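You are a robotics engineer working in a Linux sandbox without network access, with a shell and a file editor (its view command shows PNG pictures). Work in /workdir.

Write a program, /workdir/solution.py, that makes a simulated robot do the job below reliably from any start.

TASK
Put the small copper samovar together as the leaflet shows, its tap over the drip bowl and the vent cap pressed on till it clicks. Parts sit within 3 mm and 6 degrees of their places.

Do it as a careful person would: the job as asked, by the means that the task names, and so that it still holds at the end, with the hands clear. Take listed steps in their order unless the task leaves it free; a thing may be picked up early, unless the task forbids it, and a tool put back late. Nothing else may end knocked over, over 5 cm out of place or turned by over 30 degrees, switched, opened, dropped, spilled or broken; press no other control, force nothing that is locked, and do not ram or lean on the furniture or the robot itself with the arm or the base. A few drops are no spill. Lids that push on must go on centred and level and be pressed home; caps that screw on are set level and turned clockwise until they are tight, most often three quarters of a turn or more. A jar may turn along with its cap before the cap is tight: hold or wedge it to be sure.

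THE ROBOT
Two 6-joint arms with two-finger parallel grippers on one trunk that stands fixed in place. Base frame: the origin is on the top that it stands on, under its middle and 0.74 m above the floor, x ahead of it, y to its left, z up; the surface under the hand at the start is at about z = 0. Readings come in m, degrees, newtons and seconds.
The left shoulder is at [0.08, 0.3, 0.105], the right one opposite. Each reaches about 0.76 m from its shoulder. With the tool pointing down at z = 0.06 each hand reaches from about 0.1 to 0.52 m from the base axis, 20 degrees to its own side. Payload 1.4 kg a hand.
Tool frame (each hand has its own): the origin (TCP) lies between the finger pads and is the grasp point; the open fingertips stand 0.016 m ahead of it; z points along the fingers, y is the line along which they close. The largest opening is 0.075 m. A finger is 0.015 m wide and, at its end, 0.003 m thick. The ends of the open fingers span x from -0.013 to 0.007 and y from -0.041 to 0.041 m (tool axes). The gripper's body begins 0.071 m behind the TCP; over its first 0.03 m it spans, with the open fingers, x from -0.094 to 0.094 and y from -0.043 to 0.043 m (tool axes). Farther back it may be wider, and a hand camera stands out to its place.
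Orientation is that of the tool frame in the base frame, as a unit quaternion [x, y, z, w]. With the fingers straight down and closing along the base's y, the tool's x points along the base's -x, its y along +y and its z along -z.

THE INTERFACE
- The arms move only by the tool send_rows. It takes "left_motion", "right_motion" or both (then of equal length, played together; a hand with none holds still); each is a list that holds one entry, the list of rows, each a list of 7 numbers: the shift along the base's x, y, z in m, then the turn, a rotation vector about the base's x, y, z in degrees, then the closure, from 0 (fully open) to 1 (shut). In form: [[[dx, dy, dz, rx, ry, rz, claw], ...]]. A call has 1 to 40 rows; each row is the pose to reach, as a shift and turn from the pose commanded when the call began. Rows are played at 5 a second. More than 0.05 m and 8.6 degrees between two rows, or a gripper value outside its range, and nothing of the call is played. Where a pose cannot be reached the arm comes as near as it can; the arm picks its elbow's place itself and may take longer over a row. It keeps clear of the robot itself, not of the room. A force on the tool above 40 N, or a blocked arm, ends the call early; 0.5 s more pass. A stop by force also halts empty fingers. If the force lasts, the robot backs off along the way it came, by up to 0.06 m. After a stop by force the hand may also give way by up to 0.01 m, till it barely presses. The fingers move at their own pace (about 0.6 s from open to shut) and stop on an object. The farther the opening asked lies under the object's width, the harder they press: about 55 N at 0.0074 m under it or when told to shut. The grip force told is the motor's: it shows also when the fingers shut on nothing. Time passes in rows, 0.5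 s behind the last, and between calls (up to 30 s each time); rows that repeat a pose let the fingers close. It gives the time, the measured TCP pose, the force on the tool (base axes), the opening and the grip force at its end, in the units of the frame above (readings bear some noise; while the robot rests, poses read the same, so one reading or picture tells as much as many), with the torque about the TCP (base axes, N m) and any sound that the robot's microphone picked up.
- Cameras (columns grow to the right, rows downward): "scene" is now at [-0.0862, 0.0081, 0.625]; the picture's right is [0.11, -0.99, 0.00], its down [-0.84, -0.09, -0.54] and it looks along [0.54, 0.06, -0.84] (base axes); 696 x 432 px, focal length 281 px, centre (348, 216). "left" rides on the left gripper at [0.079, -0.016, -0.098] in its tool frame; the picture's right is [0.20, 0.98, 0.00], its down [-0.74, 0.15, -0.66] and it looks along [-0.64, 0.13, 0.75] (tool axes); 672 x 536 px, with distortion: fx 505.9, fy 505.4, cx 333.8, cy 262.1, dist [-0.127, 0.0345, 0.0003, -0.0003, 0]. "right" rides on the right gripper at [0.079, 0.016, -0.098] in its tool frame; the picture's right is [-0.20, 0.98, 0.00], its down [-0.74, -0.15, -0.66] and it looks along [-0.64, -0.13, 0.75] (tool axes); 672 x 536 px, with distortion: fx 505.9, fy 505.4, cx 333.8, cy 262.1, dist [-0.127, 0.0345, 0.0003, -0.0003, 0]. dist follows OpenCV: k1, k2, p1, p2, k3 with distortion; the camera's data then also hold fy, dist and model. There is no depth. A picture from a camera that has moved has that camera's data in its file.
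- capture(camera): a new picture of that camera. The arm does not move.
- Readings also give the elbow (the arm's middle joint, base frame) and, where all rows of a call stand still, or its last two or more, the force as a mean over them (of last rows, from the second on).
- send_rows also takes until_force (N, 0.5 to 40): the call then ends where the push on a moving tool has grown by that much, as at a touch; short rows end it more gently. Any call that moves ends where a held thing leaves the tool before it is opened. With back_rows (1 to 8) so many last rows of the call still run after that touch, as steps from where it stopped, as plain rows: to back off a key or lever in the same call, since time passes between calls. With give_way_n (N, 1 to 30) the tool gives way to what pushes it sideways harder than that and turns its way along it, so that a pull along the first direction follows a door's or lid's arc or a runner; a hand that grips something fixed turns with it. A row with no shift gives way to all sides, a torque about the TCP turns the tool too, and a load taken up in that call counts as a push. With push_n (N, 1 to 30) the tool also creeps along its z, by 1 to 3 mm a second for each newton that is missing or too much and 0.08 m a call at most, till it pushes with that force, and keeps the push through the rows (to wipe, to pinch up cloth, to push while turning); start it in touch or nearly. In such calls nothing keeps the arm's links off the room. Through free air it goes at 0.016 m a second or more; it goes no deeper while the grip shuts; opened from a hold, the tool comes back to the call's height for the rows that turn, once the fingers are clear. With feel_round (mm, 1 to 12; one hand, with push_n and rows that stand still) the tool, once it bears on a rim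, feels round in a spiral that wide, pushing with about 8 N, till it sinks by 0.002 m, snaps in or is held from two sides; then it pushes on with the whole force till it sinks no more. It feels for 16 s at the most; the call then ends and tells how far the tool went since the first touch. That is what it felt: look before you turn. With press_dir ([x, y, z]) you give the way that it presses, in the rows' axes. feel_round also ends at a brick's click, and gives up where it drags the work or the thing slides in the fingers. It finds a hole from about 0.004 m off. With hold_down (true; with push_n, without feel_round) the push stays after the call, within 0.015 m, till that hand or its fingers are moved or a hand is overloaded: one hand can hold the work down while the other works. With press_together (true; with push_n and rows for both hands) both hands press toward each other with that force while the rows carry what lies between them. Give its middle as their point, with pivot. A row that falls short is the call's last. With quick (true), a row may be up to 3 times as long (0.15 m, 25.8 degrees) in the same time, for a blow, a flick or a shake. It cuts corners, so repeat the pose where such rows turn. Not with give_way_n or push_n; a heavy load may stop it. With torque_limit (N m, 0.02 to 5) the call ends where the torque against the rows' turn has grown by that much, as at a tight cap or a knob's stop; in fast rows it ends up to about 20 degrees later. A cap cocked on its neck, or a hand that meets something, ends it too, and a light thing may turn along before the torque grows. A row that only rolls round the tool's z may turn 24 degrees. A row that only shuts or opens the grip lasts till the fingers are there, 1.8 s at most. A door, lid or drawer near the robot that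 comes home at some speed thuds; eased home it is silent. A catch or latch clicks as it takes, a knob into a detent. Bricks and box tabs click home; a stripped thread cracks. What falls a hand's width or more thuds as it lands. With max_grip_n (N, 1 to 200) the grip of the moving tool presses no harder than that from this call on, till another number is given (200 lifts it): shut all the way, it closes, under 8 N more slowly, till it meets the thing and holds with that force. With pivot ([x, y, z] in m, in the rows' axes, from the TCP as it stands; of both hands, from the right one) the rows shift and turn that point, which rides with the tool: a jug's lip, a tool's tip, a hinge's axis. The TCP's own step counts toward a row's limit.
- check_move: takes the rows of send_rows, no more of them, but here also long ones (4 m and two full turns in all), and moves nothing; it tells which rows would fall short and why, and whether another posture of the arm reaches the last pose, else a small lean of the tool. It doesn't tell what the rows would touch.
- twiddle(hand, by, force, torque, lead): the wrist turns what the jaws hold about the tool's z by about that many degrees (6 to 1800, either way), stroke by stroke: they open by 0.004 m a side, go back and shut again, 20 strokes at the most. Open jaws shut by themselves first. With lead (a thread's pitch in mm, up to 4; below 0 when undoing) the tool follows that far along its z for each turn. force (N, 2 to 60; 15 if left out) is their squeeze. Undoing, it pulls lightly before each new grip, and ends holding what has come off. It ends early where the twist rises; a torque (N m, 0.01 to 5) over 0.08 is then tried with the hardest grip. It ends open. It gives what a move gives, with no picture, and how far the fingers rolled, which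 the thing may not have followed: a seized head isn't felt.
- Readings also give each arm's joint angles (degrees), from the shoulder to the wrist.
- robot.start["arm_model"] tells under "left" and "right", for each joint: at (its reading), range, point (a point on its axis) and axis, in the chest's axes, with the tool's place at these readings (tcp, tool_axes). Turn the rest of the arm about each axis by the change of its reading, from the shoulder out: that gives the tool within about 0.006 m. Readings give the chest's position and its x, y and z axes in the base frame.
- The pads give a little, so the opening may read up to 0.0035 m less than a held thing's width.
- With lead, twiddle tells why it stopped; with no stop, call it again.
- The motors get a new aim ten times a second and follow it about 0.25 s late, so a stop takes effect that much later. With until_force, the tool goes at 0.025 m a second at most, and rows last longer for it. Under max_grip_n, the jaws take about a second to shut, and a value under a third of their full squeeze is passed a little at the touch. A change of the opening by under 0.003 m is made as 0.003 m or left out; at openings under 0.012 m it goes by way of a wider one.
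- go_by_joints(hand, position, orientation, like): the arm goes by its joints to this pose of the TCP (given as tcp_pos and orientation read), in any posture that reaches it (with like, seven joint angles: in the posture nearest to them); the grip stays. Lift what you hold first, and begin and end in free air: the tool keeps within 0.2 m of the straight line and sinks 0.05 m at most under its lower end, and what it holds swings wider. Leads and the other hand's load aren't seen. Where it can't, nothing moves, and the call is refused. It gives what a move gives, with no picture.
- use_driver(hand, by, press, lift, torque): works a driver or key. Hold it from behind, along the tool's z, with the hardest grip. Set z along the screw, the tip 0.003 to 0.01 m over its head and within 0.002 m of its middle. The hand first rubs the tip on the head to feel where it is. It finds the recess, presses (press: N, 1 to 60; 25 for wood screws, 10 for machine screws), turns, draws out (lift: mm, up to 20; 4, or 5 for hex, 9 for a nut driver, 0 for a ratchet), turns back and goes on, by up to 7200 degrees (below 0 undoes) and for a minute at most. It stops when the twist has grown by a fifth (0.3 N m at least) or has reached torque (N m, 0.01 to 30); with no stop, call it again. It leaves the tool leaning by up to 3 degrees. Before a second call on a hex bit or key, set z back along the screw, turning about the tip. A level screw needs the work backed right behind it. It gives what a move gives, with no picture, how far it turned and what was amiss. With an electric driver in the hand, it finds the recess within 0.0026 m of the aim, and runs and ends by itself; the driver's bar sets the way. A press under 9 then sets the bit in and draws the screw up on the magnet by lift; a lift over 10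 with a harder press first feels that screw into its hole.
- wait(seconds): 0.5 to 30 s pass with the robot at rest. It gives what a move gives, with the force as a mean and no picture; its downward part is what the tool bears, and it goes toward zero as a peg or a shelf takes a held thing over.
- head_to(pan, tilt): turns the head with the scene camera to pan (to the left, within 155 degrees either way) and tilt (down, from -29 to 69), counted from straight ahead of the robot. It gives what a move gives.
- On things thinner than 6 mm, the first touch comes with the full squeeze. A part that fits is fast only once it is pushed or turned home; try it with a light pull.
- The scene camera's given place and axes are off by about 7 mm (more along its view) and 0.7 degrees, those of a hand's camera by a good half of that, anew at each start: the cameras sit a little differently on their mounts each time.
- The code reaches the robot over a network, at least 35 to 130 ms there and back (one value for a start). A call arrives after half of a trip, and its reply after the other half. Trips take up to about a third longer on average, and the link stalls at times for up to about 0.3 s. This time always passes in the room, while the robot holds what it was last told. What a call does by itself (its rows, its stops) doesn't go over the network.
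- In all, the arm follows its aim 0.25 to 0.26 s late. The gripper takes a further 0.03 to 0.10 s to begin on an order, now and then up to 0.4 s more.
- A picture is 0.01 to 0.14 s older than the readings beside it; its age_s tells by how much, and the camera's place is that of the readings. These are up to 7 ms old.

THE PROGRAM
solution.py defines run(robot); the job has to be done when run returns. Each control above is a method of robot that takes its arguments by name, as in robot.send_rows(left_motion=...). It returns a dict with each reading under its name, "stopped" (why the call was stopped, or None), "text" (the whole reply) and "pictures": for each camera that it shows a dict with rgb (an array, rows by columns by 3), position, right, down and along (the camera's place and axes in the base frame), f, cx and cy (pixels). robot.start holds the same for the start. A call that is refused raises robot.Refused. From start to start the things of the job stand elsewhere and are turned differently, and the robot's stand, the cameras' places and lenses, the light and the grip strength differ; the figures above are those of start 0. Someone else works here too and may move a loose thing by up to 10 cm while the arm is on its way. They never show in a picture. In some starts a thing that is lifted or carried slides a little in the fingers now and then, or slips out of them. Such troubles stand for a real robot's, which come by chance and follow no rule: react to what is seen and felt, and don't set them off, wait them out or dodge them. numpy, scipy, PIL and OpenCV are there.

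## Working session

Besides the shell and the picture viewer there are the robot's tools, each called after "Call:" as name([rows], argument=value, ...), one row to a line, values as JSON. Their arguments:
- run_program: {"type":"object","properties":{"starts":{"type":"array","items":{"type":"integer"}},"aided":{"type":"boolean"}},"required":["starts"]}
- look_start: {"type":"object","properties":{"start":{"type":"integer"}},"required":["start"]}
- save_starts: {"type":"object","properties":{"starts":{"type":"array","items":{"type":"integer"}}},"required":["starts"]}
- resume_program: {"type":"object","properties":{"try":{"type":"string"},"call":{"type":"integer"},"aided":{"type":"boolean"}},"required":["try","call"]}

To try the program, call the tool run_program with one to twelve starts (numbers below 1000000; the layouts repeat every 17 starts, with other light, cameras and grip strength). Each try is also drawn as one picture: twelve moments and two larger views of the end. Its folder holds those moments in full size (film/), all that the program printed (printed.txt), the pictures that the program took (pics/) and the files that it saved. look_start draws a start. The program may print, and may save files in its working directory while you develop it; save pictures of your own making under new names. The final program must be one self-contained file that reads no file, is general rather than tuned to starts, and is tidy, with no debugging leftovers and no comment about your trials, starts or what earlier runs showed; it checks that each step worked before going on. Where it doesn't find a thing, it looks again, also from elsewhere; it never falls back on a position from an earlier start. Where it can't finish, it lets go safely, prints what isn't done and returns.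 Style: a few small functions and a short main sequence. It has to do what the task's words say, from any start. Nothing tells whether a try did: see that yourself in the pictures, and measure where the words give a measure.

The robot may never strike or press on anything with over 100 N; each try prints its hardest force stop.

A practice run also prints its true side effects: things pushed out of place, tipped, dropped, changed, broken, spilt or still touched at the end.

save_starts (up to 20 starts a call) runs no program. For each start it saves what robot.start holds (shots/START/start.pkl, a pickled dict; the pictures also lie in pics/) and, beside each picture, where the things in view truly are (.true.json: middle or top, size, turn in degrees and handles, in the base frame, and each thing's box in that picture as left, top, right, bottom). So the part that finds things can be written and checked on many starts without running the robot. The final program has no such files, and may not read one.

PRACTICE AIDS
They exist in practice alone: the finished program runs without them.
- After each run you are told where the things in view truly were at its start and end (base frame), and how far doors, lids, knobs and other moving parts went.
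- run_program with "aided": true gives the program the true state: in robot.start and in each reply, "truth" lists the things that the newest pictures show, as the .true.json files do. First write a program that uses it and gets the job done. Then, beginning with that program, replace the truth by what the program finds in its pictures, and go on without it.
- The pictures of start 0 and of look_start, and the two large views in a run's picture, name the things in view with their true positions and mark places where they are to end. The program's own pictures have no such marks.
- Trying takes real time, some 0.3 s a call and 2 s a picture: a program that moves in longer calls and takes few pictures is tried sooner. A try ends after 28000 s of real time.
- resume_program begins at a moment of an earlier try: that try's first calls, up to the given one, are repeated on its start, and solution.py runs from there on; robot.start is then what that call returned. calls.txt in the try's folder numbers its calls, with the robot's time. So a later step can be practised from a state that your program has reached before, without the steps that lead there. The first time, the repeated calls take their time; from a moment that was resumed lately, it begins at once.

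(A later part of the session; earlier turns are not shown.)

```bash
cd /workdir; cat src/5_belief.py src/6_plan.py
```

```text
# ---------------------------------------------------------------- knowing where things are

class Belief:
    """A Kalman filter over the cameras' errors and the parts' poses."""
    FOUND = .4

    def __init__(self, eyes, parts):
        self.eyes, self.parts = eyes, parts
        self.cov = block_diag(*[member.doubt for member in eyes + parts])
        first = 0
        for member in eyes + parts:
            member.slot = slice(first, first + len(member.doubt))
            first = member.slot.stop

    def select(self, member):
        return np.eye(len(self.cov))[member.slot]

    def sway(self, thing):
        """How the pose of a tool or a part twists with the state."""
        if isinstance(thing, Arm):
            return rates(thing.tool, thing.error) @ self.select(thing)
        return self.select(thing) + (adjoint(inv(thing.T)) @ self.sway(thing.base) if thing.base else 0)

    def loosen(self, part, cov):
        self.cov[part.slot, part.slot] += cov

    def forget(self, part, T, cov, base=None):
        part.T, part.base, self.cov[part.slot], self.cov[:, part.slot] = T, base, 0, 0
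        self.loosen(part, cov)

    def restate(self, part, T, H):
        F = np.eye(len(self.cov))
        F[part.slot] = H
        part.T, self.cov = T, F @ self.cov @ F.T

    def spot(self, eye, part, seen, cov):
        """The part lies loose at seen in the camera's frame, give or take cov."""
        H = adjoint(inv(seen)) @ rates(eye.camera, eye.error) @ self.select(eye)
        self.restate(part, eye.camera(eye.error) @ seen, H)
        self.loosen(part, cov)
        part.base = None

    def rebase(self, part, base):
        T = inv(base.where()) @ part.where() if base else part.where()
        self.restate(part, T, self.sway(part) - (adjoint(inv(T)) @ self.sway(base) if base else 0))
        part.base = base

    def correct(self, H, before, after, miss):
        """Takes in that H times the state, with covariance before, came out at miss with covariance after."""
        gain = self.cov @ H.T @ inv(before)
        self.cov -= gain @ (before - after) @ gain.T
        self.cov = (self.cov + self.cov.T) / 2
        step = gain @ miss
        for eye in self.eyes:
            eye.error += step[eye.slot]
        for part in self.parts:
            if part.T is not None:
                part.T = part.T @ nudge(step[part.slot])

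    def assume(self, H, miss, noise):
        """Takes in a constraint unless what has been seen speaks against it."""
        S = H @ self.cov @ H.T + noise
        if miss @ inv(S) @ miss > 25:
            return False
        self.correct(H, S, 0 * S, miss)
        return True

    def stand(self, part, at, mm):
        """The part stands upright at that point of its base, give or take mm along x, y and z."""
        miss = twist(inv(part.T) @ pose(at, upright(part.T)[:3, :3]))
        return self.assume(self.select(part)[:5], miss[:5], spread(np.array(mm), .25)[:5, :5])

    def wander(self, arm):
        """The drift is lost, little by little, as the posture changes."""
        kept = np.exp(-norm(arm.q - arm.q_seen) / (40 * DEG))
        drift = slice(arm.slot.start + 6, arm.slot.start + 12)
        arm.q_seen = arm.q
        arm.error[6:12] *= kept
        self.cov[drift] *= kept
        self.cov[:, drift] *= kept
        self.cov[drift, drift] += (1 - kept ** 2) * arm.DRIFT

    def expect(self, eye, part):
        """The part's pose in the camera's frame, how that twists with the state, and its covariance."""
        guess = inv(eye.camera(eye.error)) @ part.where()
        H = self.sway(part) - adjoint(inv(guess)) @ rates(eye.camera, eye.error) @ self.select(eye)
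        depth = np.r_[apply(guess, part.middle)[0] @ guess[:3, :3], 0, 0, 0] * .1 * MM / part.radius
        about = adjoint(pose(part.middle))
        blur = np.outer(depth, depth) + about @ spread(.12, .15 * MM / part.radius / DEG) @ about.T
        return guess, H, H @ self.cov @ H.T + blur

    def screens(self, eye, part):
        """What may hide the part from that camera."""
        back = inv(eye.camera(eye.error))
        screens = []
        if isinstance(eye, Arm):
            screens.append((finger_solids(eye.opening) + [box((-95, 28), (-90, 90), (-72, -90))], back @ eye.tool()))
        ray = apply(back @ part.where(), part.middle)[0]
        for other in self.parts:
            if other is not part and other.T is not None:
                at = back @ other.where()
                middle = apply(at, other.middle)[0]
                nearest = ray * np.clip(middle @ ray / (ray @ ray), 0, 1)
                if norm(middle - nearest) < 1.3 * (other.radius + part.radius):
                    screens.append((other.solids, at))
        return screens

    def see(self, eye, part, strays=(), turns=np.eye(4)[None]):
        """Fits the part to the eye's last picture.

        Only if it fits clearly better that way, it is taken to have turned by one of the turns, and the strays
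        (pairs of a part and a covariance) to have moved.
        """
        def stray():
            return sum(H[:, other.slot] @ cov @ H[:, other.slot].T for other, cov in strays)

        screens, (guess, H, S) = self.screens(eye, part), self.expect(eye, part)
        fit = eye.view.locate(part.solids, part.middle, guess, S, screens, tries=2)
        if strays:
            far = eye.view.locate(part.solids, part.middle, guess, S + stray(), screens, turns)
            if far.score > max(fit.score + .03, self.FOUND) and far.merit > fit.merit + 6:
                fit = far
                self.restate(part, part.T @ fit.turn, adjoint(inv(fit.turn)) @ self.select(part))
                for other, cov in strays:
                    self.loosen(other, cov)
                guess, H, S = self.expect(eye, part)
        if fit.score > self.FOUND:
            self.correct(H, S, inv(fit.told + inv(S)), twist(inv(guess) @ fit.T))
        return fit.score > self.FOUND

    def see_fingers(self, arm):
        """The fingers show where the camera sits on the hand."""
        at = shift(z=-20 * MM)
        solids = [Block(apply(inv(at), block.corners) / MM) for block in finger_solids(arm.opening)]
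        guess = inv(arm.mount @ nudge(arm.error[12:18])) @ at
        H = -adjoint(inv(guess)) @ self.select(arm)[12:18]
        S = H @ self.cov @ H.T + spread(.25, .3)
        fit = arm.view.locate(solids, np.zeros(3), guess, S, tries=8)
        if fit.score > self.FOUND:
            self.correct(H, S, inv(fit.told + inv(S)), twist(inv(guess) @ fit.T))


# ---------------------------------------------------------------- choosing grips and ways

BACK = 65 * MM
REGRIP = 6.


class Planner:
    """Rates postures against everything that stands about."""

    def __init__(self, arms, parts):
        self.arms, self.parts, self.tray = arms, parts, None
        self.furniture = furniture()
        self.fixed = np.vstack([cloud(TRUNK, 8 * MM)] + [apply(arm.base, cloud(PEDESTAL, 8 * MM)) for arm in arms])

    def floor(self, p):
        """The height of the tray or the table there."""
        return TRAY_FLOOR * (abs(apply(inv(self.tray), p[:3])[0, :2]) < (.16, .305)).all()

    def obstacles(self, without=None, mover=None, later=False):
        """All that stands about; if later, also the parts that will have been put on before the one left out."""
        points = [self.fixed, apply(self.tray, self.furniture)]
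        points += [apply(p.where(), p.cloud) for p in self.parts if p.T is not None and p is not without and not p.held]
        if later:
            points += [apply(p.home(), p.cloud) for p in self.parts[:self.parts.index(without)] if not p.seated]
        for arm in self.arms:
            if mover and arm is not mover:
                centres, radii, _ = arm.balls(arm.q, arm.opening)
                points += [centres + np.outer(radii, way) for way in unit(np.array([*np.ndindex(3, 3, 3)]) - 1.)]
                points += [apply(arm.load.where(), arm.load.cloud)] if arm.load not in (None, without) else []
        return cKDTree(np.vstack(points), balanced_tree=False)

    @staticmethod
    def room(arm, q, gap, tree, load=None):
        """How far the arm, and what it carries, keeps from everything in these postures, up to 30 mm."""
        centres, radii, room = arm.balls(q, gap)
        if load:
            centres = np.concatenate([centres, apply(arm.tool(q=q) @ load.T, load.sparse)], -2)
            radii = np.r_[radii, np.zeros(len(load.sparse))]
        for group in (radii < .015, radii >= .015):
            near = tree.query(centres[..., group, :], eps=.1, distance_upper_bound=.03 + radii[group].max())[0]
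            room = np.minimum(room, (np.minimum(near, centres[..., group, 2]) - radii[group]).min(-1))
        return np.minimum(room, .03)

    def rate(self, arm, stations, gap, tree):
        """The cost of passing through each row of tool poses; infinite where one is out of reach or blocked."""
        q = arm.joints(stations)
        slack = np.minimum(q - LOW, HIGH - q).min((-1, -2))
        cost, reached = np.full(slack.shape, np.inf), (slack > 2 * DEG) & (np.ptp(q[..., 5], axis=-1) < 1)
        if reached.any():
            q = q[reached]
            room = self.room(arm, q, np.broadcast_to(gap, cost.shape)[reached, None], tree)
            sight = apply(stations[reached, 0], np.linspace((0, 0, 10 * MM), arm.mount[:3, 3], 20)[3:14])
            blind = tree.query(sight, distance_upper_bound=6 * MM)[0].min(-1) < 1
            price = (4 * MM / np.maximum(room, 1e-4)).mean(-1) + 5 * DEG / slack[reached] + 3 * blind
            price += q[:, 0, 4] ** 2 + .2 * q[:, 0, 5] ** 2
            cost[reached] = np.where(room.min(-1) > 1.2 * MM, price, np.inf)
        return cost

    @staticmethod
    def rise(part, T):
        """How far the part goes straight up from T before it may travel."""
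        near_home = norm((T - part.home())[:2, 3]) < 15 * MM
        return max(part.entry + 20 * MM if near_home else 0, 60 * MM - T[2, 3], 25 * MM)

    def rate_grips(self, arm, tools, rise, gap, tree):
        """The cost of coming along the fingers to these tool poses and lifting from there, or the reverse."""
        tools = tools[..., None, :, :]
        stations = [tools @ shift(z=-BACK * np.array([0, .25, .6, 1])), shift(z=rise * np.array([.4, 1])) @ tools]
        return self.rate(arm, np.concatenate(stations, -3), gap, tree)

    def rate_pose(self, part, T, tree):
        """The cost of each hand and grip for the part at T."""
        return np.array([self.rate_grips(arm, T @ part.grips, self.rise(part, T), part.gaps, tree) for arm in self.arms])

    @staticmethod
    def own_fit(part):
        """What each grip costs for the part's own shape."""
        centres, radii = hand_balls(part.gaps[:, None], 0)
        way = part.grips[..., None, :, :] @ shift(z=-BACK * np.array([0, .15, .3, .6]))
        room = (cKDTree(part.cloud).query(apply(way, centres), distance_upper_bound=.05)[0] - radii).min((-1, -2))
        cost = 2 * MM / np.clip(room, 2 * MM, 1) + part.awkward[:, None] + 2 * (part.widths > part.widths[6])
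        return np.where((room > .3 * MM) & (part.widths > 0), cost, np.inf)

    def spots(self, part, tree):
        """Free places to put the part down, spread over the middle of the table, and which turns of it fit there."""
        def room(T, points):
            points = apply(T, np.r_[points, points + [0, 0, .035]])
            return np.minimum(tree.query(points, eps=.1, distance_upper_bound=.04)[0].min(-1), .04)

        grid = np.array([shift(x, y, self.floor(np.r_[x, y, 0]))
                         for x in np.arange(.16, .51, .02) for y in np.arange(-.44, .45, .02)
                         if abs(y - self.tray[1, 3]) < .45])
        free = room(grid, cloud(part.solids[:1], 12 * MM)) - .02 * norm(grid[:, :2, 3] - (.3, 0), axis=1)
        spots = []
        for T in grid[np.argsort(-free)][:(free > 8 * MM).sum()]:
            if len(spots) < 20 and all(norm(T[:2, 3] - other[:2, 3]) > .07 for other in spots):
                spots.append(T)
        spots = np.reshape(spots, (-1, 1, 4, 4)) @ TURNS
        return spots, room(spots, part.sparse) > 12 * MM

    def straight_home(self, part, tree):
        """What it costs to take the part home with each hand and grip."""
        cost = self.rate_pose(part, part.home(), tree)
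        return np.tile(cost.reshape(2, len(part.grips), part.folds, -1).min(2), part.folds) + self.own_fit(part)

    def by_spots(self, part, tree):
        """What it costs to get the part home by way of spots: for each hand and grip, and from each of the spots."""
        fit, value, (spots, free) = self.own_fit(part), self.straight_home(part, tree), self.spots(part, tree)
        at = np.array([self.rate_pose(part, T, tree) for T in spots[:, 0]])
        at = np.stack([np.roll(at, -k, -1) for k in range(len(HEADINGS))], 1)
        at[~free] = np.inf
        for _ in range(2):
            rest = (at + value).min((2, 3, 4)) + REGRIP
            roundabout = (at + rest[..., None, None, None]).min((0, 1)) + fit
            value = np.minimum(value, roundabout)
        return roundabout, spots, np.where(free, np.minimum(rest, 1e3), np.inf)

    def shut_in(self, part):
        """Whether the part will be much harder to take once those before it have been put on."""
        now, later = ((self.rate_pose(part, part.T, self.obstacles(part, later=later)) + self.own_fit(part)).min()
                      for later in (False, True))
        return later > now + 2

    def choose_grip(self, part, keep=None):
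        """The hand and the grip (indices) with which to take the part; keep is favoured."""
        now, later = self.rate_pose(part, part.T, self.obstacles(part)), self.obstacles(part, later=True)
        if keep:
            now[keep] -= 1
        total = now + (self.straight_home(part, later) if self.is_due(part) else np.inf)
        if total.min() > REGRIP + 3:
            total = np.minimum(total, now + self.by_spots(part, later)[0])
        if np.isinf(total.min()):
            raise Trouble(f'no grip reaches the {part.name}')
        return np.unravel_index(total.argmin(), total.shape)

    def is_due(self, part):
        return all(other.seated for other in self.parts[:self.parts.index(part)])

    def choose_place(self, part):
        """Where to take the held part: home, as a turn from its seat, or else to a spot."""
        arm, tree, home = part.base, self.obstacles(part, later=True), part.home()
        gap = min(arm.span + 10 * MM, WIDEST)
        cost = self.rate_grips(arm, home @ part.turns @ inv(part.T), self.rise(part, home), gap, tree)
        if self.is_due(part) and np.isfinite(cost.min()):
            return part.turns[cost.argmin()], None
        _, spots, rest = self.by_spots(part, tree)
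        cost = self.rate_grips(arm, spots @ inv(part.T), 55 * MM, gap, tree) + rest
        if np.isinf(cost.min()):
            raise Trouble(f'there is no place to put the {part.name} down')
        return None, spots[np.unravel_index(cost.argmin(), cost.shape)]

    def route(self, arm, goal):
        """Postures that lead the arm to the goal posture through free air."""
        tree, rng = self.obstacles(mover=arm), np.random.default_rng(0)
        gap, ends = max(arm.gap, arm.opening), np.array([arm.q, goal])
        tight = self.room(arm, ends, gap, tree, arm.load)

        def free(q):
            along = norm(arm.tool(q=q)[:, None, :3, 3] - arm.tool(q=ends)[:, :3, 3], axis=-1)
            need = np.minimum((np.minimum(.7 * tight, tight - MM) + .2 * along).min(1), 25 * MM)
            return self.room(arm, q, gap, tree, arm.load) > need

        raised = np.vstack([np.linspace(*ends, 3) + np.array([0, -1, .3, 0, 0, 0]) * k * DEG for k in (6, 14, 28)])
        for count in (0, 30, 120):
            extra = ends[0] + rng.random((count, 1)) * (ends[1] - ends[0])
            extra = np.r_[raised, extra + rng.normal(0, (.3, .4, .4, .4, .15, .2), (count, 6))]
            extra = np.clip(extra, LOW + .05, HIGH - .05)
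            nodes = np.r_[ends, extra[free(extra)]]
            length = norm((nodes[:, None] - nodes) * (2, 2, 1.5, 1, 1, .7), axis=-1) + .1
            for _ in range(count + 30):
                total, before = dijkstra(length, indices=1, return_predecessors=True)
                if np.isinf(total[0]):
                    break
                path = [0]
                while path[-1] != 1:
                    path.append(before[path[-1]])
                blocked = [(a, b) for a, b in zip(path, path[1:])
                           if not free(np.linspace(nodes[a], nodes[b], int(length[a, b] / .04) + 2)).all()]
                if not blocked:
                    return nodes[path[1:]]
                for a, b in blocked:
                    length[a, b] = length[b, a] = np.inf
        raise Trouble(f'the {arm.name} arm finds no free way')
```

```bash
cd /workdir; cat src/7_eyes.py src/8_job.py src/9_main.py; cat dev/tail.py
```

```text
# ---------------------------------------------------------------- moving about and looking

class Watch:
    """Moves the arms through free air and keeps track of the parts."""

    def __init__(self, robot):
        self.robot, self.head, self.arms = robot, Head(robot), [Arm(robot, 'left'), Arm(robot, 'right')]
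        self.parts = samovar()
        self.foot = self.parts[0]
        self.belief, self.planner = Belief([self.head, *self.arms], self.parts), Planner(self.arms, self.parts)

    @staticmethod
    def parking(arm, out=80):
        return np.array([-out * arm.side, 8, 70, 75, 0, 0]) * DEG

    def go(self, arm, q):
        arm.withdraw()
        if abs(arm.q - q).max() > 3 * DEG:
            arm.swing(*self.planner.route(arm, q))

    def park(self, but=None, out=80):
        for arm in self.arms:
            if arm is not but and not arm.load:
                self.go(arm, self.parking(arm, out))

    def travel(self, arm, q):
        self.park(but=arm)
        self.go(arm, q)

    def make_out(self, eye, part):
        """Finds how a part lies of which only the place is roughly known."""
        (guess, _, S), screens = self.belief.expect(eye, part), self.belief.screens(eye, part)
        if part.folds > 1:
            fit = eye.view.locate(part.solids, part.middle, guess, S, screens, part.rests, tries=12)
            other, margin = shift(), np.inf
        else:
            fit = eye.view.locate(part.solids[:1], part.middle, guess, S, screens, tries=6)
            other, margin = eye.view.facing(part.solids, fit.T, screens) if fit.score > .45 else (None, 0)
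        shown, whole = (len(eye.view.outline(part.solids, fit.T, some)[0]) for some in (screens, ()))
        part.flat = False
        part.sure = (fit.score > .45 and margin > 4 and shown > .7 * whole
                     and Survey(eye, self.planner.tray).tinted(part, fit.T) > .25)
        if part.sure:
            self.belief.spot(eye, part, fit.T @ other, part.stray(5, 5, 5, 4))
        return part.sure

    def see(self, eye, part, keen):
        """Fits a part to the last picture; if keen, also where it may have slid, been pushed or tipped."""
        if part.held:
            pads = inv(part.T) @ shift(z=8 * MM)
            slide = adjoint(pads) @ spread(np.r_[3, .3, 3], np.r_[1, 4, 1]) @ adjoint(pads).T + part.stray(0, 3, 0, 0)
            turns = pads @ turn(Y, np.array([0, 7, -7, 15, -15, 25, -25]) * DEG) @ inv(pads)
            return self.belief.see(eye, part, [(part, slide)], turns)
        if not part.sure and not self.make_out(eye, part):
            return False
        if not part.flat:
            seen = self.belief.see(eye, part, [(part, part.stray(4, 6, 4, 5))] * keen, part.leans)
        elif part.seated:
            strays = [(self.foot, self.foot.stray(3, 2, 0, 0)), (part, part.stray(0, 3, 0, 0))]
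            seen = self.belief.see(eye, part, strays * keen)
        else:
            seen = self.belief.see(eye, part, [(part, part.stray(6, 8, 0, 0))] * keen)
        if seen and not part.flat and not part.base and tilt_of(part.T) < 4 * DEG:
            part.flat = self.belief.stand(part, np.r_[part.T[:2, 3], self.planner.floor(part.T[:, 3])], (50, 50, .3))
        return seen

    @staticmethod
    def in_view(arm, part):
        points = apply(inv(arm.camera(arm.error)) @ part.where(), part.sparse)
        return (arm.view.shows(points) & (points[:, 2] < .45)).mean()

    def look(self, arm, *keen):
        """Takes a picture and fits the parts that it shows, the best known first. Gives those that were found."""
        arm.picture()
        self.belief.wander(arm)
        shown = [part for part in self.parts if part.T is not None
                 and (part in keen or part is arm.load or self.in_view(arm, part) > (.5 if part.sure else .9))]
        shown.sort(key=lambda part: np.trace(self.belief.expect(arm, part)[2][:3, :3]) / part.radius)
        return [part for part in shown if self.see(arm, part, part in keen)]

    def viewpoints(self, arm, target, radius, count):
        """Postures from which the hand's camera sees a ball: a near one, then others as unlike as can be."""
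        tree = self.planner.obstacles(mover=arm)
        swing, pitch, roll, far, aside = np.random.default_rng(0).uniform((-1, 0, -1.4, .19, .1), (1, .8, 1.4, .28, .4),
                                                                          (1200, 5)).T
        way, far = target - arm.base[:3, 3], far + .6 * radius
        R = turn(Z, np.arctan2(way[1], way[0]) + swing) @ turn(Y, np.pi - pitch) @ turn(Z, roll)
        tools = pose(target) @ R @ inv(arm.mount @ shift(0, -np.minimum(aside * far, .48 * far - .7 * radius), far) @ pose(R=arm.mount[:3, :3].T))
        ray = unit((tools @ arm.mount)[:, None, :3, 3] - target)
        clear = tree.query(target + ray * np.linspace(radius + .02, .18, 14)[:, None], distance_upper_bound=.007)
        q = arm.joints(tools)
        q = q[(np.minimum(q - LOW, HIGH - q).min(1) > 6 * DEG) & (tools[:, 2, 3] > .1) & np.isinf(clear[0]).all(1)]
        q = q[self.planner.room(arm, q, WIDEST + .04, tree) >= .03]
        chosen = list(norm(q - arm.q, axis=1).argsort()[:min(count, 1)])
        while len(chosen) < min(count, len(q)):
            chosen.append(norm(q[:, None] - q[chosen], axis=-1).min(1).argmax())
        return q[chosen]

    def inspect(self, part, *also):
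        """Looks at the part with a free hand, from one side after another until it is seen."""
        free = [arm for arm in self.arms if not arm.load]
        for arm in sorted(free, key=lambda arm: norm((arm.tool() - part.where())[:3, 3])):
            self.park(but=arm)
            for q in self.viewpoints(arm, *part.bounds(), 2):
                self.go(arm, q)
                if part in self.look(arm, part, *also):
                    return True
        return False

    def guess(self, eye, parts):
        """Gives each of the parts, the largest first, the likeliest place in the last picture that is still free."""
        survey, greys = Survey(eye, self.planner.tray), ('pale', 'dark', 'blue')
        survey.cover(self.planner.fixed, 18 * MM, greys)
        for arm in self.arms:
            survey.cover(apply(arm.frames(arm.q)[0], np.linspace((0, 0, 0), (0, 0, .26), 9)), .07, greys)
            if eye is self.head:
                survey.cover(*arm.balls(arm.q, arm.opening)[:2], greys)
        for part in self.parts:
            if part.T is not None and part not in parts:
                survey.cover(apply(part.where(), part.cloud), 4 * MM)
        for part in sorted(reversed(parts), key=lambda part: -round(part.radius, 3)):
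            self.lose(part)
            places = []
            for score, at in survey.blobs(part, 5):
                if all(norm((at - decoy)[:2]) > 15 * MM for decoy in part.decoys):
                    T = survey.back @ shift(*at[:2], self.planner.floor(at))
                    if part.radius > .02:
                        cov = part.stray(part.mark[1] / MM / 5 + 1, 0, 3, .7) + spread(0, .01)
                        fit = eye.view.locate(part.solids[:1], part.middle, T, cov, tries=2)
                        score, T = score + 3 * fit.score, fit.T
                    places.append((score, T))
            if places:
                T = max(places, key=lambda place: place[0])[1]
                other = eye.view.facing(part.solids, T, [])[0] if part.folds == 1 else shift()
                self.belief.forget(part, upright(inv(survey.back) @ T @ other), part.stray(8, 3, 3, 2))
                survey.cover(apply(part.T, part.cloud), 6 * MM)

    def search(self, out=80):
        """Looks over the table with the scene camera. The parts that are known show how that camera sits."""
        self.park(out=out)
        self.head.picture()
        for part in self.parts:
            if part.sure and not part.held and part.radius > .02:
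                pushed = [(self.foot, self.foot.stray(30, 8, 0, 0))] if part.seated and part.radius > .05 else []
                self.belief.see(self.head, part, pushed)
        if not any(part.seated for part in self.parts[1:]) and not any(arm.load for arm in self.arms):
            self.planner.tray = Survey(self.head).tray
        self.guess(self.head, [part for part in self.parts if not part.sure])

    def sweep(self, part):
        """Looks for the part over one place after another with the hands' cameras."""
        for x, y in product((.16, .5, .33), self.planner.tray[1, 3] + np.arange(-2, 3) * .2):
            arm = self.arms[int(y < 0)]
            self.park(but=arm)
            for q in self.viewpoints(arm, np.array([x, y, 0]), .07, 0 if arm.load else 1):
                self.go(arm, q)
                self.look(arm)
                yield self.guess(arm, [part])

    def find(self, part):
        """Takes one likely place after another, until a hand's camera sees the part there."""
        part.decoys = []
        for _ in chain([None], map(self.search, (80, 125, 125, 80)), self.sweep(part)):
            if part.T is not None:
                if self.inspect(part):
                    return
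                part.decoys += [part.where()[:3, 3]] * (not part.sure)
                self.lose(part)
        raise Trouble(f'the {part.name} is nowhere to be seen')

    def lose(self, part):
        self.belief.forget(part, None, part.doubt)
        part.sure = part.flat = False

    def get_ready(self):
        """Finds the parts; looks at the foot from several sides show how each arm lies off its readings."""
        for arm in self.arms:
            arm.swing(np.array([0, -18, 92, 76, 0, 0]) * DEG, self.parking(arm))
            arm.picture()
            self.belief.see_fingers(arm)
        self.robot.head_to(pan=0, tilt=58)
        self.search()
        if self.foot.T is None or not self.see(self.head, self.foot, True):
            self.find(self.foot)
        for arm in self.arms:
            for q in self.viewpoints(arm, *self.foot.bounds(), 5):
                self.travel(arm, q)
                self.look(arm, self.foot)
        self.search()
        for part in self.parts:
            if not part.sure:
                self.find(part)
        self.search()


# ---------------------------------------------------------------- taking and putting

def apart(A, B):
    """How far two poses are apart, with a radian counted as 0.1 m."""
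    return norm(twist(inv(A) @ B) * np.r_[1, 1, 1, .1, .1, .1])


class Job(Watch):
    def approach(self, part):
        """Brings a hand before the part, looking again until the part is where the grip was planned for."""
        choice = self.planner.choose_grip(part)
        for _ in range(4):
            arm, grip, planned = self.arms[choice[0]], part.grips[choice[1:]], part.where()
            arm.withdraw()
            arm.gap, arm.span = part.gaps[choice[2]], part.widths[choice[2]]
            self.travel(arm, arm.joints(planned @ grip @ shift(z=-BACK)))
            if part not in self.look(arm, part):
                self.find(part)
            before, choice = choice, self.planner.choose_grip(part, keep=choice)
            if choice == before and apart(arm.tool(), part.where() @ grip @ shift(z=-BACK)) < .02:
                return arm, grip
        raise Trouble(f'the {part.name} does not stay where it was seen')

    def pick(self, part):
        arm, grip = self.approach(part)
        arm.way_out, planned = arm.tool(), part.where()
        arm.steer(part.where() @ grip @ shift(z=-28 * MM))
        if part not in self.look(arm, part) or apart(planned, part.where()) > .012:
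            raise Trouble(f'the {part.name} is not where it was')
        arm.steer(part.where() @ grip @ shift(z=-8 * MM), step=.01)
        for _ in range(3):
            miss = (part.where() @ grip - arm.tool())[:3, 3]
            if norm(miss) > .9 * MM:
                arm.move(miss, step=.01)
        arm.grip(0)
        if not arm.holds():
            raise Trouble(f'the fingers missed the {part.name}')
        arm.way_out = shift(z=self.planner.rise(part, part.where())) @ arm.tool()
        self.take(arm, part)
        arm.withdraw()
        self.check_held(part)

    def take(self, arm, part):
        """The pads draw the part's axis to their middle."""
        self.belief.rebase(part, arm)
        arm.load, part.flat = part, False
        pads = adjoint(inv(part.T) @ shift(z=8 * MM))
        self.belief.loosen(part, pads @ spread(np.r_[.7, 2, .7], np.r_[2, 1.5, 1]) @ pads.T + part.stray(0, 2, 0, 0))
        z = apply(inv(part.T), np.array([0, 0, 8 * MM]))[0, 2]
        points = np.array([[0, 0, z], [0, 0, z + .02]] + [[0, .02, z]] * int(arm.span < .01))
        across = part.T[1, :3] + 0 * points
        self.belief.assume(np.c_[across, np.cross(points, across)] @ self.belief.select(part),
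                           -apply(part.T, points)[:, 1], np.eye(len(points)) * (.2 * MM) ** 2)

    def check_held(self, part, *also):
        """Looks how the part lies in the fingers. What that hand can't see, the other one looks at."""
        arm = part.base
        if not {part, *also} <= set(self.look(arm, part, *also)):
            seen = self.inspect(part, *also)
            self.park()
            if not seen:
                raise Trouble(f'the {part.name} does not show in the fingers')

    def line_up(self, part, goal, entry, *under):
        """Brings the held part down to just over the place that goal gives."""
        arm, held = part.base, part.T
        self.look(arm, part, *under)
        if apart(held, part.T) > .008:
            raise Trouble(f'the {part.name} has slid in the fingers')
        arm.way_out = arm.tool()
        arm.steer(shift(z=entry + 13 * MM) @ goal() @ inv(part.T), step=.01)
        self.check_held(part, *under)
        arm.steer(shift(z=entry + 7 * MM) @ goal() @ inv(part.T), step=.01)
        for _ in range(5):
            miss = (shift(z=entry + 3 * MM) @ goal() - part.where())[:3, 3]
            if norm(miss[:2]) < .5 * MM and miss[2] > -2 * MM:
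                break
            arm.move(miss * [1, 1, miss[2] < 0], step=.01)

    def lower(self, part, goal):
        """Lets the part straight down to the goal, or till it bears on something. Gives how far it is left above."""
        arm, blocked = part.base, 0
        while blocked < 4 * MM and (miss := (goal - part.where())[:3, 3])[2] < -.3 * MM:
            step = np.clip(-miss[2], 2 * MM, 5 * MM)
            arm.move(np.r_[.6 * miss[:2], -step], step=.003)
            blocked = max(0, blocked + step + miss[2] - (goal - part.where())[2, 3])
        return (part.where() - goal)[2, 3]

    def press(self, part):
        """Pushes the held part down, a little toward the foot's middle and with the hand kept over it, till it snaps."""
        arm, aims = part.base, []
        start, inward = arm.tool(), unit((self.foot.T - part.where())[:3, 3] * [1, 1, 0])
        while len(aims) < 24 and arm.reply[arm.name + '_contact_force'][2] < 35 and not arm.reply.get('heard'):
            depth = start[2, 3] - arm.tool()[2, 3] + 3 * MM
            arm.steer(pose(inward * min(depth, 10 * MM) * .2 - [0, 0, depth]) @ start)
            aims.append(arm.aim)
        snapped = arm.reply.get('heard') in ('snap', 'click')
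        arm.play(aims[::-1] or [arm.aim])
        return snapped

    def let_go(self, arm, home):
        """Opens the fingers and draws them back. A part let go at home is seated, until a picture tells otherwise."""
        part, arm.load = arm.load, None
        self.belief.rebase(part, part.parent if home else None)
        if home:
            self.belief.forget(part, pose(part.seat) @ turn(Z, yaw_of(part.T)), part.stray(.6, 2, .3, .3), part.parent)
            self.belief.loosen(self.foot, self.foot.stray(.5, .2, 0, 0))
        else:
            self.belief.loosen(part, part.stray(1.5, 2, 2, 2))
        arm.way_out = arm.tool() @ shift(z=-BACK)
        arm.grip(min(arm.span + 10 * MM, WIDEST))
        arm.withdraw()

    @staticmethod
    def misfit(part):
        """How far the part is off its place, as a share of what may pass."""
        miss = min((twist(inv(part.home() @ other) @ part.where()) for other in part.turns), key=lambda m: abs(m[5]))
        return max(norm(miss[:3]) / (2.5 * MM), norm(miss[3:5]) / (3 * DEG),
                   abs(miss[5]) / (4 * DEG) * (part.folds < len(HEADINGS)))

    def verify(self, arm, part):
        """Looks whether the part sits on its place; if not, it counts as loose again."""
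        seen = part in self.look(arm, part)
        if not seen or self.in_view(arm, part) < .8 or self.misfit(part) > .7:
            seen = self.inspect(part)
        part.flat = seen and self.misfit(part) < 1
        if not part.flat:
            self.belief.rebase(part, None)
            raise Trouble(f'the {part.name} does not sit on its place')

    def put(self, part):
        """Takes the held part home, or if this grip can't, to a spot from which another can."""
        arm, (turned, spot) = part.base, self.planner.choose_place(part)
        home = spot is None
        goal = (lambda: part.home() @ turned) if home else (lambda: spot)
        self.travel(arm, arm.joints(shift(z=self.planner.rise(part, goal())) @ goal() @ inv(part.T)))
        self.line_up(part, goal, part.entry * home, *[part.parent] * home)
        snaps = home and part.snap
        if self.lower(part, shift(z=snaps) @ goal()) > 3.5 * MM and home:
            raise Trouble(f'the {part.name} met something on the way in')
        snapped = snaps and self.press(part)
        self.let_go(arm, home and (snapped or not snaps))
        if part.seated:
            self.verify(arm, part)
        elif part not in self.look(arm, part):
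            self.find(part)

    def recover(self):
        """Gets the hands out of tight places after a mishap."""
        for arm in self.arms:
            if arm.load and not arm.holds():
                self.lose(arm.load)
                arm.load = None
            if not arm.load and arm.gap == 0:
                arm.grip(min(arm.span + 13 * MM, WIDEST))
            arm.withdraw()

    def move(self, part, until):
        """Picks and puts the part until the condition holds, trying again after mishaps."""
        for _ in range(10):
            try:
                self.recover()
                if part.T is None:
                    self.find(part)
                if not part.held and until():
                    return
                if not part.held:
                    self.pick(part)
                self.put(part)
            except Trouble as trouble:
                print(f'Trying again: {trouble}.')
        raise Trouble(f'the {part.name} could not be put in its place')


def run(robot):
    job = Job(robot)
    try:
        job.get_ready()
        for part in job.parts[1:]:
            if part.name == 'tank':
                for other in job.parts[4:]:
                    job.move(other, until=lambda: not job.planner.shut_in(other))
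            job.move(part, until=lambda: part.seated)
    except Trouble as trouble:
        print(f'Stopped: {trouble}.')
    job.park()


# ================= development only
import pickle, time, traceback
LOG = []
NAMES = dict(zip(['samovar foot', 'iron grate', 'brass drip bowl', 'copper samovar tank', 'brass tap key', 'copper samovar lid', 'brass vent cap', 'brass crown', 'small white teapot', 'steel tea infuser', 'small teapot lid'],
                 ['foot', 'grate', 'drip bowl', 'tank', 'tap key', 'lid', 'vent cap', 'crown', 'teapot', 'infuser', 'teapot lid']))
TRUTH = {}
CALLS = [0]
def true_pose(t):
    T = turn(Z, (t['yaw'] + 90) * DEG)
    T[:3, 3] = np.array(t['centre']) - T[:3, 0] * {'samovar foot': -.040, 'copper samovar tank': -.0255}.get(t['name'], 0)
    T[2, 3] = t['foot_top_z'][0]
    return T
class Spy:
    def __init__(s, robot):
        s.robot, s.start, s.Refused = robot, robot.start, robot.Refused
        s.keep('start', {}, robot.start)
    def keep(s, name, kw, r):
        for t in r.get('truth') or []: TRUTH[NAMES.get(t['name'], t['name'])] = t
        slim = {k: v for k, v in r.items() if k != 'pictures'}
        slim['pictures'] = {c: {k: (v if k != 'rgb' else cv2.imencode('.png', np.asarray(v))[1]) for k, v in p.items()} for c, p in (r.get('pictures') or {}).items()}
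        LOG.append(('call', CALLS[0], name, kw, slim))
    def __getattr__(s, name):
        def call(**kw):
            r = getattr(s.robot, name)(**kw); CALLS[0] += 1
            s.keep(name, kw, r); return r
        return call
def note(tag, **kw): LOG.append(('note', CALLS[0], tag, kw))
def fmt(v, n=1): return '[' + ' '.join('%.*f' % (n, x) for x in np.ravel(v)) + ']'
_locate, _see, _facing = View.locate, Belief.see, View.facing
FITS = []
def locate(self, *a, **k):
    r = _locate(self, *a, **k); FITS.append((r, a[2], a[3])); return r
View.locate = locate
def facing(self, *a):
    r = _facing(self, *a); note('facing', margin=round(float(r[1]), 1), yaw=round(float(yaw_of(r[0]) / DEG))); return r
View.facing = facing
def note_see(self, eye, part, ok, fit, **kw):
    screens = [(n, T) for s, T in self.screens(eye, part) for n in [([p.name for p in self.parts if p.solids is s] + ['hand'])[0]]]
    note('see', eye=getattr(eye, 'name', 'scene'), part=part.name, ok=ok, fit=tuple(fit), guess=FITS[0][1], S=FITS[0][2], held=part.held, seated=part.seated, where=part.where(), T=part.T,
         camera=eye.camera(eye.error), q=getattr(eye, 'q', None), error=eye.error.copy(), opening=getattr(eye, 'opening', 0), screens=screens, truth=TRUTH.get(part.name),
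         mount=getattr(eye, 'mount', None), scores=[(f[0].score, f[0].merit) for f in FITS], **kw)
def see(self, eye, part, *a, **k):
    del FITS[:]; ok = _see(self, eye, part, *a, **k); f, far = FITS[0][0], FITS[-1][0]
    moved = far.score > max(f.score + .03, self.FOUND) and far.merit > f.merit + 6
    note_see(self, eye, part, ok, far if moved else f, moved='MOVED' if moved else '')
    return ok
Belief.see = see
_make_out = Watch.make_out
def make_out(self, eye, part):
    del FITS[:]; ok = _make_out(self, eye, part); note_see(self.belief, eye, part, ok, FITS[0][0], moved='MAKEOUT'); return ok
Watch.make_out = make_out
def trace(cls, name):
    old = getattr(cls, name)
    def new(self, *a, **k):
        note('>' + name, part=getattr(a[0], 'name', None) if a else None, held=a[0].load.name if a and getattr(a[0], 'load', None) else None, args=[x for x in a[1:] if isinstance(x, (bool, np.bool_))])
        r = old(self, *a, **k)
        note('<' + name, poses={p.name: p.where() for p in self.parts if p.T is not None}, result=r if isinstance(r, (bool, float, np.bool_)) else None)
        return r
    setattr(cls, name, new)
for n in ('pick', 'put', 'line_up', 'lower', 'let_go', 'take', 'verify', 'press', 'inspect', 'find', 'search'): trace(Job, n)
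_print = print
def print(*a):
    note('print', text=' '.join(map(str, a))); _print(CALLS[0], ' '.join(map(str, a))[:110])
_play = Arm.play
def play(self, poses, *a, **k):
    try: _play(self, poses, *a, **k)
    finally: note('play', arm=self.name, aim=self.aim, reading=self.reading, tool=self.tool(), load=self.load and self.load.where(), force=self.reply[self.name + '_contact_force'], opening=self.opening)
Arm.play = play
_run = run
def run(robot):
    t0 = time.process_time()
    try: _run(Spy(robot))
    except Exception: traceback.print_exc(file=__import__('sys').stdout)
    print('calls', CALLS[0], 'cpu %.0f' % (time.process_time() - t0), 'clock', [e[4]['clock'] for e in LOG if e[0] == 'call' and 'clock' in e[4]][-1])
    pickle.dump(LOG, open('log.pkl', 'wb'))
```

```bash
cd /workdir/dev; cat plansim.py rep.py lg.py ed.py pr.py bias.py; ls ../runs | tr '\n' ' '; df -h /workdir | tail -1
```

```text
from lg import *
import json,time
class R: pass
def make(s):
    r=R(); r.start=pickle.load(open(f'/workdir/shots/{s}/start.pkl','rb')); job=Job(r); TR={}
    for cam in ('left','right','scene'):
        for t in json.load(open(f'/workdir/shots/{s}/pics/000_{cam}.true.json'))['things']: TR[NAMES.get(t['name'],t['name'])]=t
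    job.planner.tray=pose(np.r_[TR['green tray']['centre'][:2],0])
    for p in job.parts:
        if p.name in TR:
            T=true_pose(TR[p.name]); T[2,3]=job.planner.floor(T[:,3]); p.T=T if p.folds<24 else pose(T[:3,3])
    for a in job.arms: a.q=job.parking(a); a.reading=a.tool()
    return job
def seat(p): h=p.home(); p.base=p.parent; p.T=inv(p.parent.where())@h
def move(job,p):
    pl=job.planner
    c=pl.choose_grip(p); a=job.arms[c[0]]; g=p.grips[c[1:]]; a.gap=a.opening=p.gaps[c[2]]; a.span=p.widths[c[2]]
    cost=pl.rate_pose(p,p.T,pl.obstacles(p))[c]
    for o in job.arms:
        if o is not a and abs(o.q-job.parking(o)).max()>.01: pl.route(o,job.parking(o)); o.q=job.parking(o)
    v1=len(pl.route(a,a.joints(p.T@g@shift(z=-BACK))))
    a.q=a.joints(shift(z=pl.rise(p,p.T))@p.T@g); p.T=inv(g); p.base=a; a.load=p; a.gap=a.opening=a.span
    h,sp=pl.choose_place(p); goal=sp if h is None else p.home()@h
    v2=len(pl.route(a,a.joints(shift(z=pl.rise(p,goal))@goal@g)))
    a.q=a.joints(goal@g@shift(z=-BACK)); p.T=goal; p.base=a.load=None; a.gap=a.opening=p.gaps[c[2]]
    if sp is None: seat(p)
    return '%s%d%s%s%s%s'%('LR'[c[0]],c[1]%12*10-30,'^'*(c[1]//12),'e'*int(a.span>p.widths[6]),'v'*(v1+v2-2),'(%.1f)'%cost if cost>2.5 else '')
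if __name__=='__main__':
  for s in map(int,sys.argv[1].split(',')):
    job=make(s); pl=job.planner; out=[]; t0=time.time()
    for p in job.parts[1:]:
        if p.T is None: seat(p); out.append(p.name[:5]+':?'); continue
        txt=p.name.split()[-1]+':'
        try:
            if p.name=='tank':
                for o in job.parts[4:]:
                    if o.T is not None and pl.shut_in(o): out.append('[%s %s]'%(o.name,move(job,o)))
            for n in range(4):
                txt+=move(job,p)
                if p.seated: break
        except Trouble as e:
            txt+=' FAIL(%s)'%e; seat(p)
            for a in job.arms: a.load=None; a.q=job.parking(a)
        out.append(txt)
    print(s,' '.join(out),'%.0fs'%(time.time()-t0),flush=True)
"""rep.py prefix: one or two lines per run"""
from lg import *
GOOD={'grate':(0,.040),'drip bowl':(-.108,.024),'tank':(-.026,.104),'tap key':(-.083,.094),'lid':(0,.138),'vent cap':(.043,.142),'crown':(0,.166),'teapot':(0,.204),'infuser':(0,.222),'teapot lid':(0,.248)}
for d in sorted(sum([glob.glob('/workdir/runs/%s*'%a) for a in sys.argv[1:]],[])):
    if not glob.glob(d+'/**/log.pkl',recursive=True): print(d,'no log'); continue
    L=load(d); last={}; ev=[]; handled=set(); cur=None; picks={}; heard=[]
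    for e in L:
        if e[0]=='note':
            if e[2]=='>pick': cur=e[3]['part']
            if e[2]=='>take': handled.add(cur); picks[cur]=picks.get(cur,0)+1
            if e[2]=='print' and not e[3]['text'].startswith('calls'): ev.append('%d:%s'%(e[1],e[3]['text'].replace('Trying again: the ','')[:60]))
            continue
        if e[4].get('heard'): heard.append('%d:%s(%s)'%(e[1],e[4]['heard'],cur))
        if e[4].get('stopped'): ev.append('%d:STOP %s'%(e[1],e[4]['stopped'][:40]))
        for t in e[4].get('truth') or []:
            n=NAMES.get(t['name'],t['name']); m=norm(np.subtract(t['centre'],last[n]['centre'])) if n in last else 0
            if n not in handled and m>.0025: ev.append('%d:[%s moved %.0f during %s]'%(e[1],n,m/MM,cur))
            last[n]=t
    bad=[]
    if 'foot' in last:
        F=true_pose(last['foot'])
        for n,(x,z) in GOOD.items():
            if n not in last: continue
            t=last[n]; m=(np.array(t['centre'])-[F[0,3]+x,F[1,3],z])/MM; y=((t['yaw']-last['foot']['yaw'])+90)%180-90 if PARTS[n].folds<24 else 0
            if abs(m).max()>2.1 or abs(y)>2.5 or t['tilt']>2: bad.append('%s%s y%d t%d'%(n,fmt(m,0),y,t['tilt']))
    s=int(d.split('start')[-1]); print(d.split('/')[-1],'L%d'%(s%17),'calls',L[-1][1],'regrips',{k:v for k,v in picks.items() if v>1},*heard,'| OFF' if bad else '',*bad)
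    if ev: print('    ',*ev[:14])
"""log tools: load(run) ; python3 dev/lg.py run [see|play|all] [from] [to]"""
import sys, glob, pickle, os
sys.path.insert(0, '/workdir')
import numpy as np, cv2
src = ''.join(open(f).read() for f in sorted(glob.glob('/workdir/src/[0-9]*.py')))
exec(src)
exec(open('/workdir/dev/tail.py').read().split('class Spy')[0])
def fmt(v, n=1): return '[' + ' '.join('%.*f' % (n, x) for x in np.ravel(v)) + ']'
def folder(run):
    return run if os.path.isdir(run) else sorted(glob.glob('/workdir/runs/*%s*' % run))[-1]
def load(run):
    f = glob.glob(folder(run) + '/**/log.pkl', recursive=True)[0]
    return pickle.load(open(f, 'rb'))
def unpack(p):
    p = dict(p); p['rgb'] = cv2.imdecode(p['rgb'], 1); return p
PARTS = {p.name: p for p in samovar()}
def centre(name, T): return apply(T, PARTS[name].middle + [{'foot': -.040, 'tank': -.0265}.get(name, 0), 0, 0])[0]
def pictures(L):
    """yields (call, eye name, picture, [see notes])"""
    out = []; last = {}
    for e in L:
        if e[0] == 'call':
            for c, p in e[4]['pictures'].items():
                if e[2] == 'capture' or e[2] == 'start':
                    last[c] = (e[1], c, p, []); out.append(last[c])
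        elif e[2] == 'see': last[e[3]['eye']][3].append(e[3])
    return out
def overlay(p, notes, scale=2, crop=None, guess=False):
    pic = unpack(p); v = View(pic)
    im = cv2.resize(pic['rgb'][..., ::-1].copy(), None, fx=scale, fy=scale, interpolation=cv2.INTER_CUBIC)
    box = None
    for n in notes:
        part = PARTS[n['part']]
        screens = [(PARTS[s].solids if s != 'hand' else finger_solids(n['opening']), T) for s, T in n['screens']]
        for T, col in ([(n['guess'], (255, 0, 0))] if guess or not n['ok'] else []) + [(n['fit'][2], (0, 255, 0) if n['ok'] else (0, 0, 255))]:
            pts, ways = v.outline(part.solids, T, screens, 3)
            if len(pts):
                px = v.project(apply(T, pts))
                for u in (px + .5) * scale - .5: cv2.circle(im, (int(u[0] * 16), int(u[1] * 16)), 10, col, -1, cv2.LINE_AA, 4)
                if crop == n['part']: box = px.min(0), px.max(0)
    if box is not None:
        c, r = (box[0] + box[1]) / 2 * scale, ((box[1] - box[0]).max() / 2 + 25) * scale
        im = cv2.resize(cv2.getRectSubPix(im, (int(2 * r), int(2 * r)), tuple(map(float, c))), (480, 480), interpolation=cv2.INTER_AREA)
    return im
if __name__ == '__main__':
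    L = load(sys.argv[1]); what = sys.argv[2] if len(sys.argv) > 2 else 'all'
    a, b = (int(sys.argv[3]) if len(sys.argv) > 3 else 0), (int(sys.argv[4]) if len(sys.argv) > 4 else 10 ** 6)
    for e in L:
        if not a <= e[1] <= b: continue
        if e[0] == 'call':
            if e[4].get('stopped'): print(e[1], 'STOPPED', e[4]['stopped'])
            snd = [l for l in (e[4].get('text') or '').split('\n') if 'sound' in l.lower() or 'heard' in l.lower()]
            if snd: print(e[1], 'SOUND', snd)
            continue
        tag, n = e[2], e[3]
        if tag == 'see' and what in ('all', 'see'):
            inn = twist(inv(n['guess']) @ n['fit'][2]); sd = np.sqrt(np.diag(n['S']))
            t = n['truth']; d = ''
            if t: d = 'e-t ' + fmt((centre(n['part'], n['where']) - t['centre']) / MM) + ' tilt %.0f/%d' % (tilt_of(n['where']) / DEG, t['tilt']) + (' yaw %.0f/%.0f' % (yaw_of(n['where']) / DEG, (t['yaw'] + 270) % 360 - 180) if PARTS[n['part']].folds < 24 else '')
            print(e[1], ' see', n['eye'][0], n['part'], 'HELD' if n['held'] else '', 'ok' if n['ok'] else 'FAIL', '/'.join('%.2f' % s[0] for s in n['scores']), 'inn', fmt(inn[:3] / MM), fmt(inn[3:] / DEG, 0), n['moved'], d)
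        elif tag == 'play' and what in ('all', 'play'):
            lag = np.r_[n['reading'][:3, 3] - n['aim'][:3, 3], twist(n['reading'] @ inv(n['aim']))[3:]]
            print(e[1], ' play', n['arm'][0], 'tool', fmt(n['tool'][:3, 3] / MM), 'lag', fmt(lag[:3] / MM), fmt(lag[3:] / DEG), 'F', fmt(n['force']), 'open %.1f' % (n['opening'] / MM), ('load ' + fmt(n['load'][:3, 3] / MM) + ' tilt %.1f' % (tilt_of(n['load']) / DEG)) if n['load'] is not None else '')
        elif tag[0] == '>': print(e[1], tag, n['part'])
        elif tag in ('<lower', '<press'): print(e[1], tag, n['result'])
        elif tag not in ('see', 'play') and tag[0] != '<': print(e[1], tag, n)
def sub(f,*pairs):
    f='/workdir/'+f; s=open(f).read()
    for a,b in zip(pairs[::2],pairs[1::2]):
        assert s.count(a)==1,(f,a,s.count(a)); s=s.replace(a,b)
    open(f,'w').write(s)
def cut(f,a,b,new):
    f='/workdir/'+f; s=open(f).read(); assert s.count(a)==1,(f,a,s.count(a)); i=s.index(a); j=s.index(b,i+1) if b else len(s)
    open(f,'w').write(s[:i]+new+s[j:])
from lg import *
for d in sorted(sum([glob.glob('/workdir/runs/%s*'%a) for a in sys.argv[1:]],[])):
    L=load(d); on=False; rows=[]; prev=None
    for e in L:
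        if e[0]=='note' and e[2]=='>press': on=True; z0=prev['load'][2,3]; rows=[]; t=prev['tool']
        if e[0]=='note' and e[2]=='<press': on=False; print(d.split('/')[-1],e[1],prev['arm'][0],'pitch %.0f head %.0f'%(180-tilt_of(t)/DEG,np.arctan2(t[1,2],t[0,2])/DEG),e[3]['result'],' '.join(rows[:-1]))
        if e[0]=='note' and e[2]=='play':
            prev=e[3]
            if on: rows.append('%.1f/%.0f'%((z0-prev['load'][2,3])/MM,prev['force'][2]))
from lg import *
OFF={'foot':-.040,'tank':-.0262}
def axis(n,t): return np.array(t['centre'][:2])-OFF.get(n,0)*np.array([np.cos((t['yaw']+90)*DEG),np.sin((t['yaw']+90)*DEG)])
R={}; F={}
for d in sorted(sum([glob.glob('/workdir/runs/%s*'%a) for a in sys.argv[1:]],[])):
    L=load(d); last={}; cur=None; et={}
    for e in L:
        n=e[3]
        if e[0]=='call':
            for t in e[4].get('truth') or []: last[NAMES.get(t['name'],t['name'])]=t
            continue
        if e[2]=='>put': cur=n['part']; et={}
        if e[2]=='see' and n['ok'] and n['truth']: et[n['part']]=(n['where'][:2,3]-axis(n['part'],n['truth']))/MM
        if e[2]=='<line_up' and cur in et and PARTS[cur].parent.name in et: keep=et[cur]-et[PARTS[cur].parent.name]
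        if e[2]=='<verify':
            p=PARTS[cur]; R.setdefault(cur,[]).append(np.r_[keep,(axis(cur,last[cur])-axis(p.parent.name,last[p.parent.name])-p.seat[:2])/MM])
    for n,p in PARTS.items():
        if n in last and n in R and last['teapot lid']['centre'][2]>.24:
            o=sum([q.seat[:2] for q in (p,p.parent) if q]); F.setdefault(n,[]).append((axis(n,last[n])-axis('foot',last['foot'])-p.seat[:2])/MM)
for n,a in R.items():
    a=np.array(a); f=np.array(F[n]); print('%-10s n%d  e-t held-parent %s sd%s | true on parent %s sd%s | end, from foot %s sd%s max %.1f'%(n,len(a),fmt(a[:,:2].mean(0)),fmt(a[:,:2].std(0)),fmt(a[:,2:].mean(0)),fmt(a[:,2:].std(0)),fmt(f.mean(0)),fmt(f.std(0)),norm(f,axis=1).max()))
002_start1 003_start1 004_start1 005_start11 006_start11 007_start1 007_start13 008_start11 008_start14 008_start6 009_start6 010_start6 011_start6 012_start1 012_start4 012_start7 012_start8 013_start104 015_start20 015_start25 015_start26 015_start28 015_start32 015_start33 016_start20 017_start20 018_start20 019_start25 019_start26 019_start28 019_start31 019_start32 019_start33 /dev/vda        252G  3.6G   78G   5% /
```

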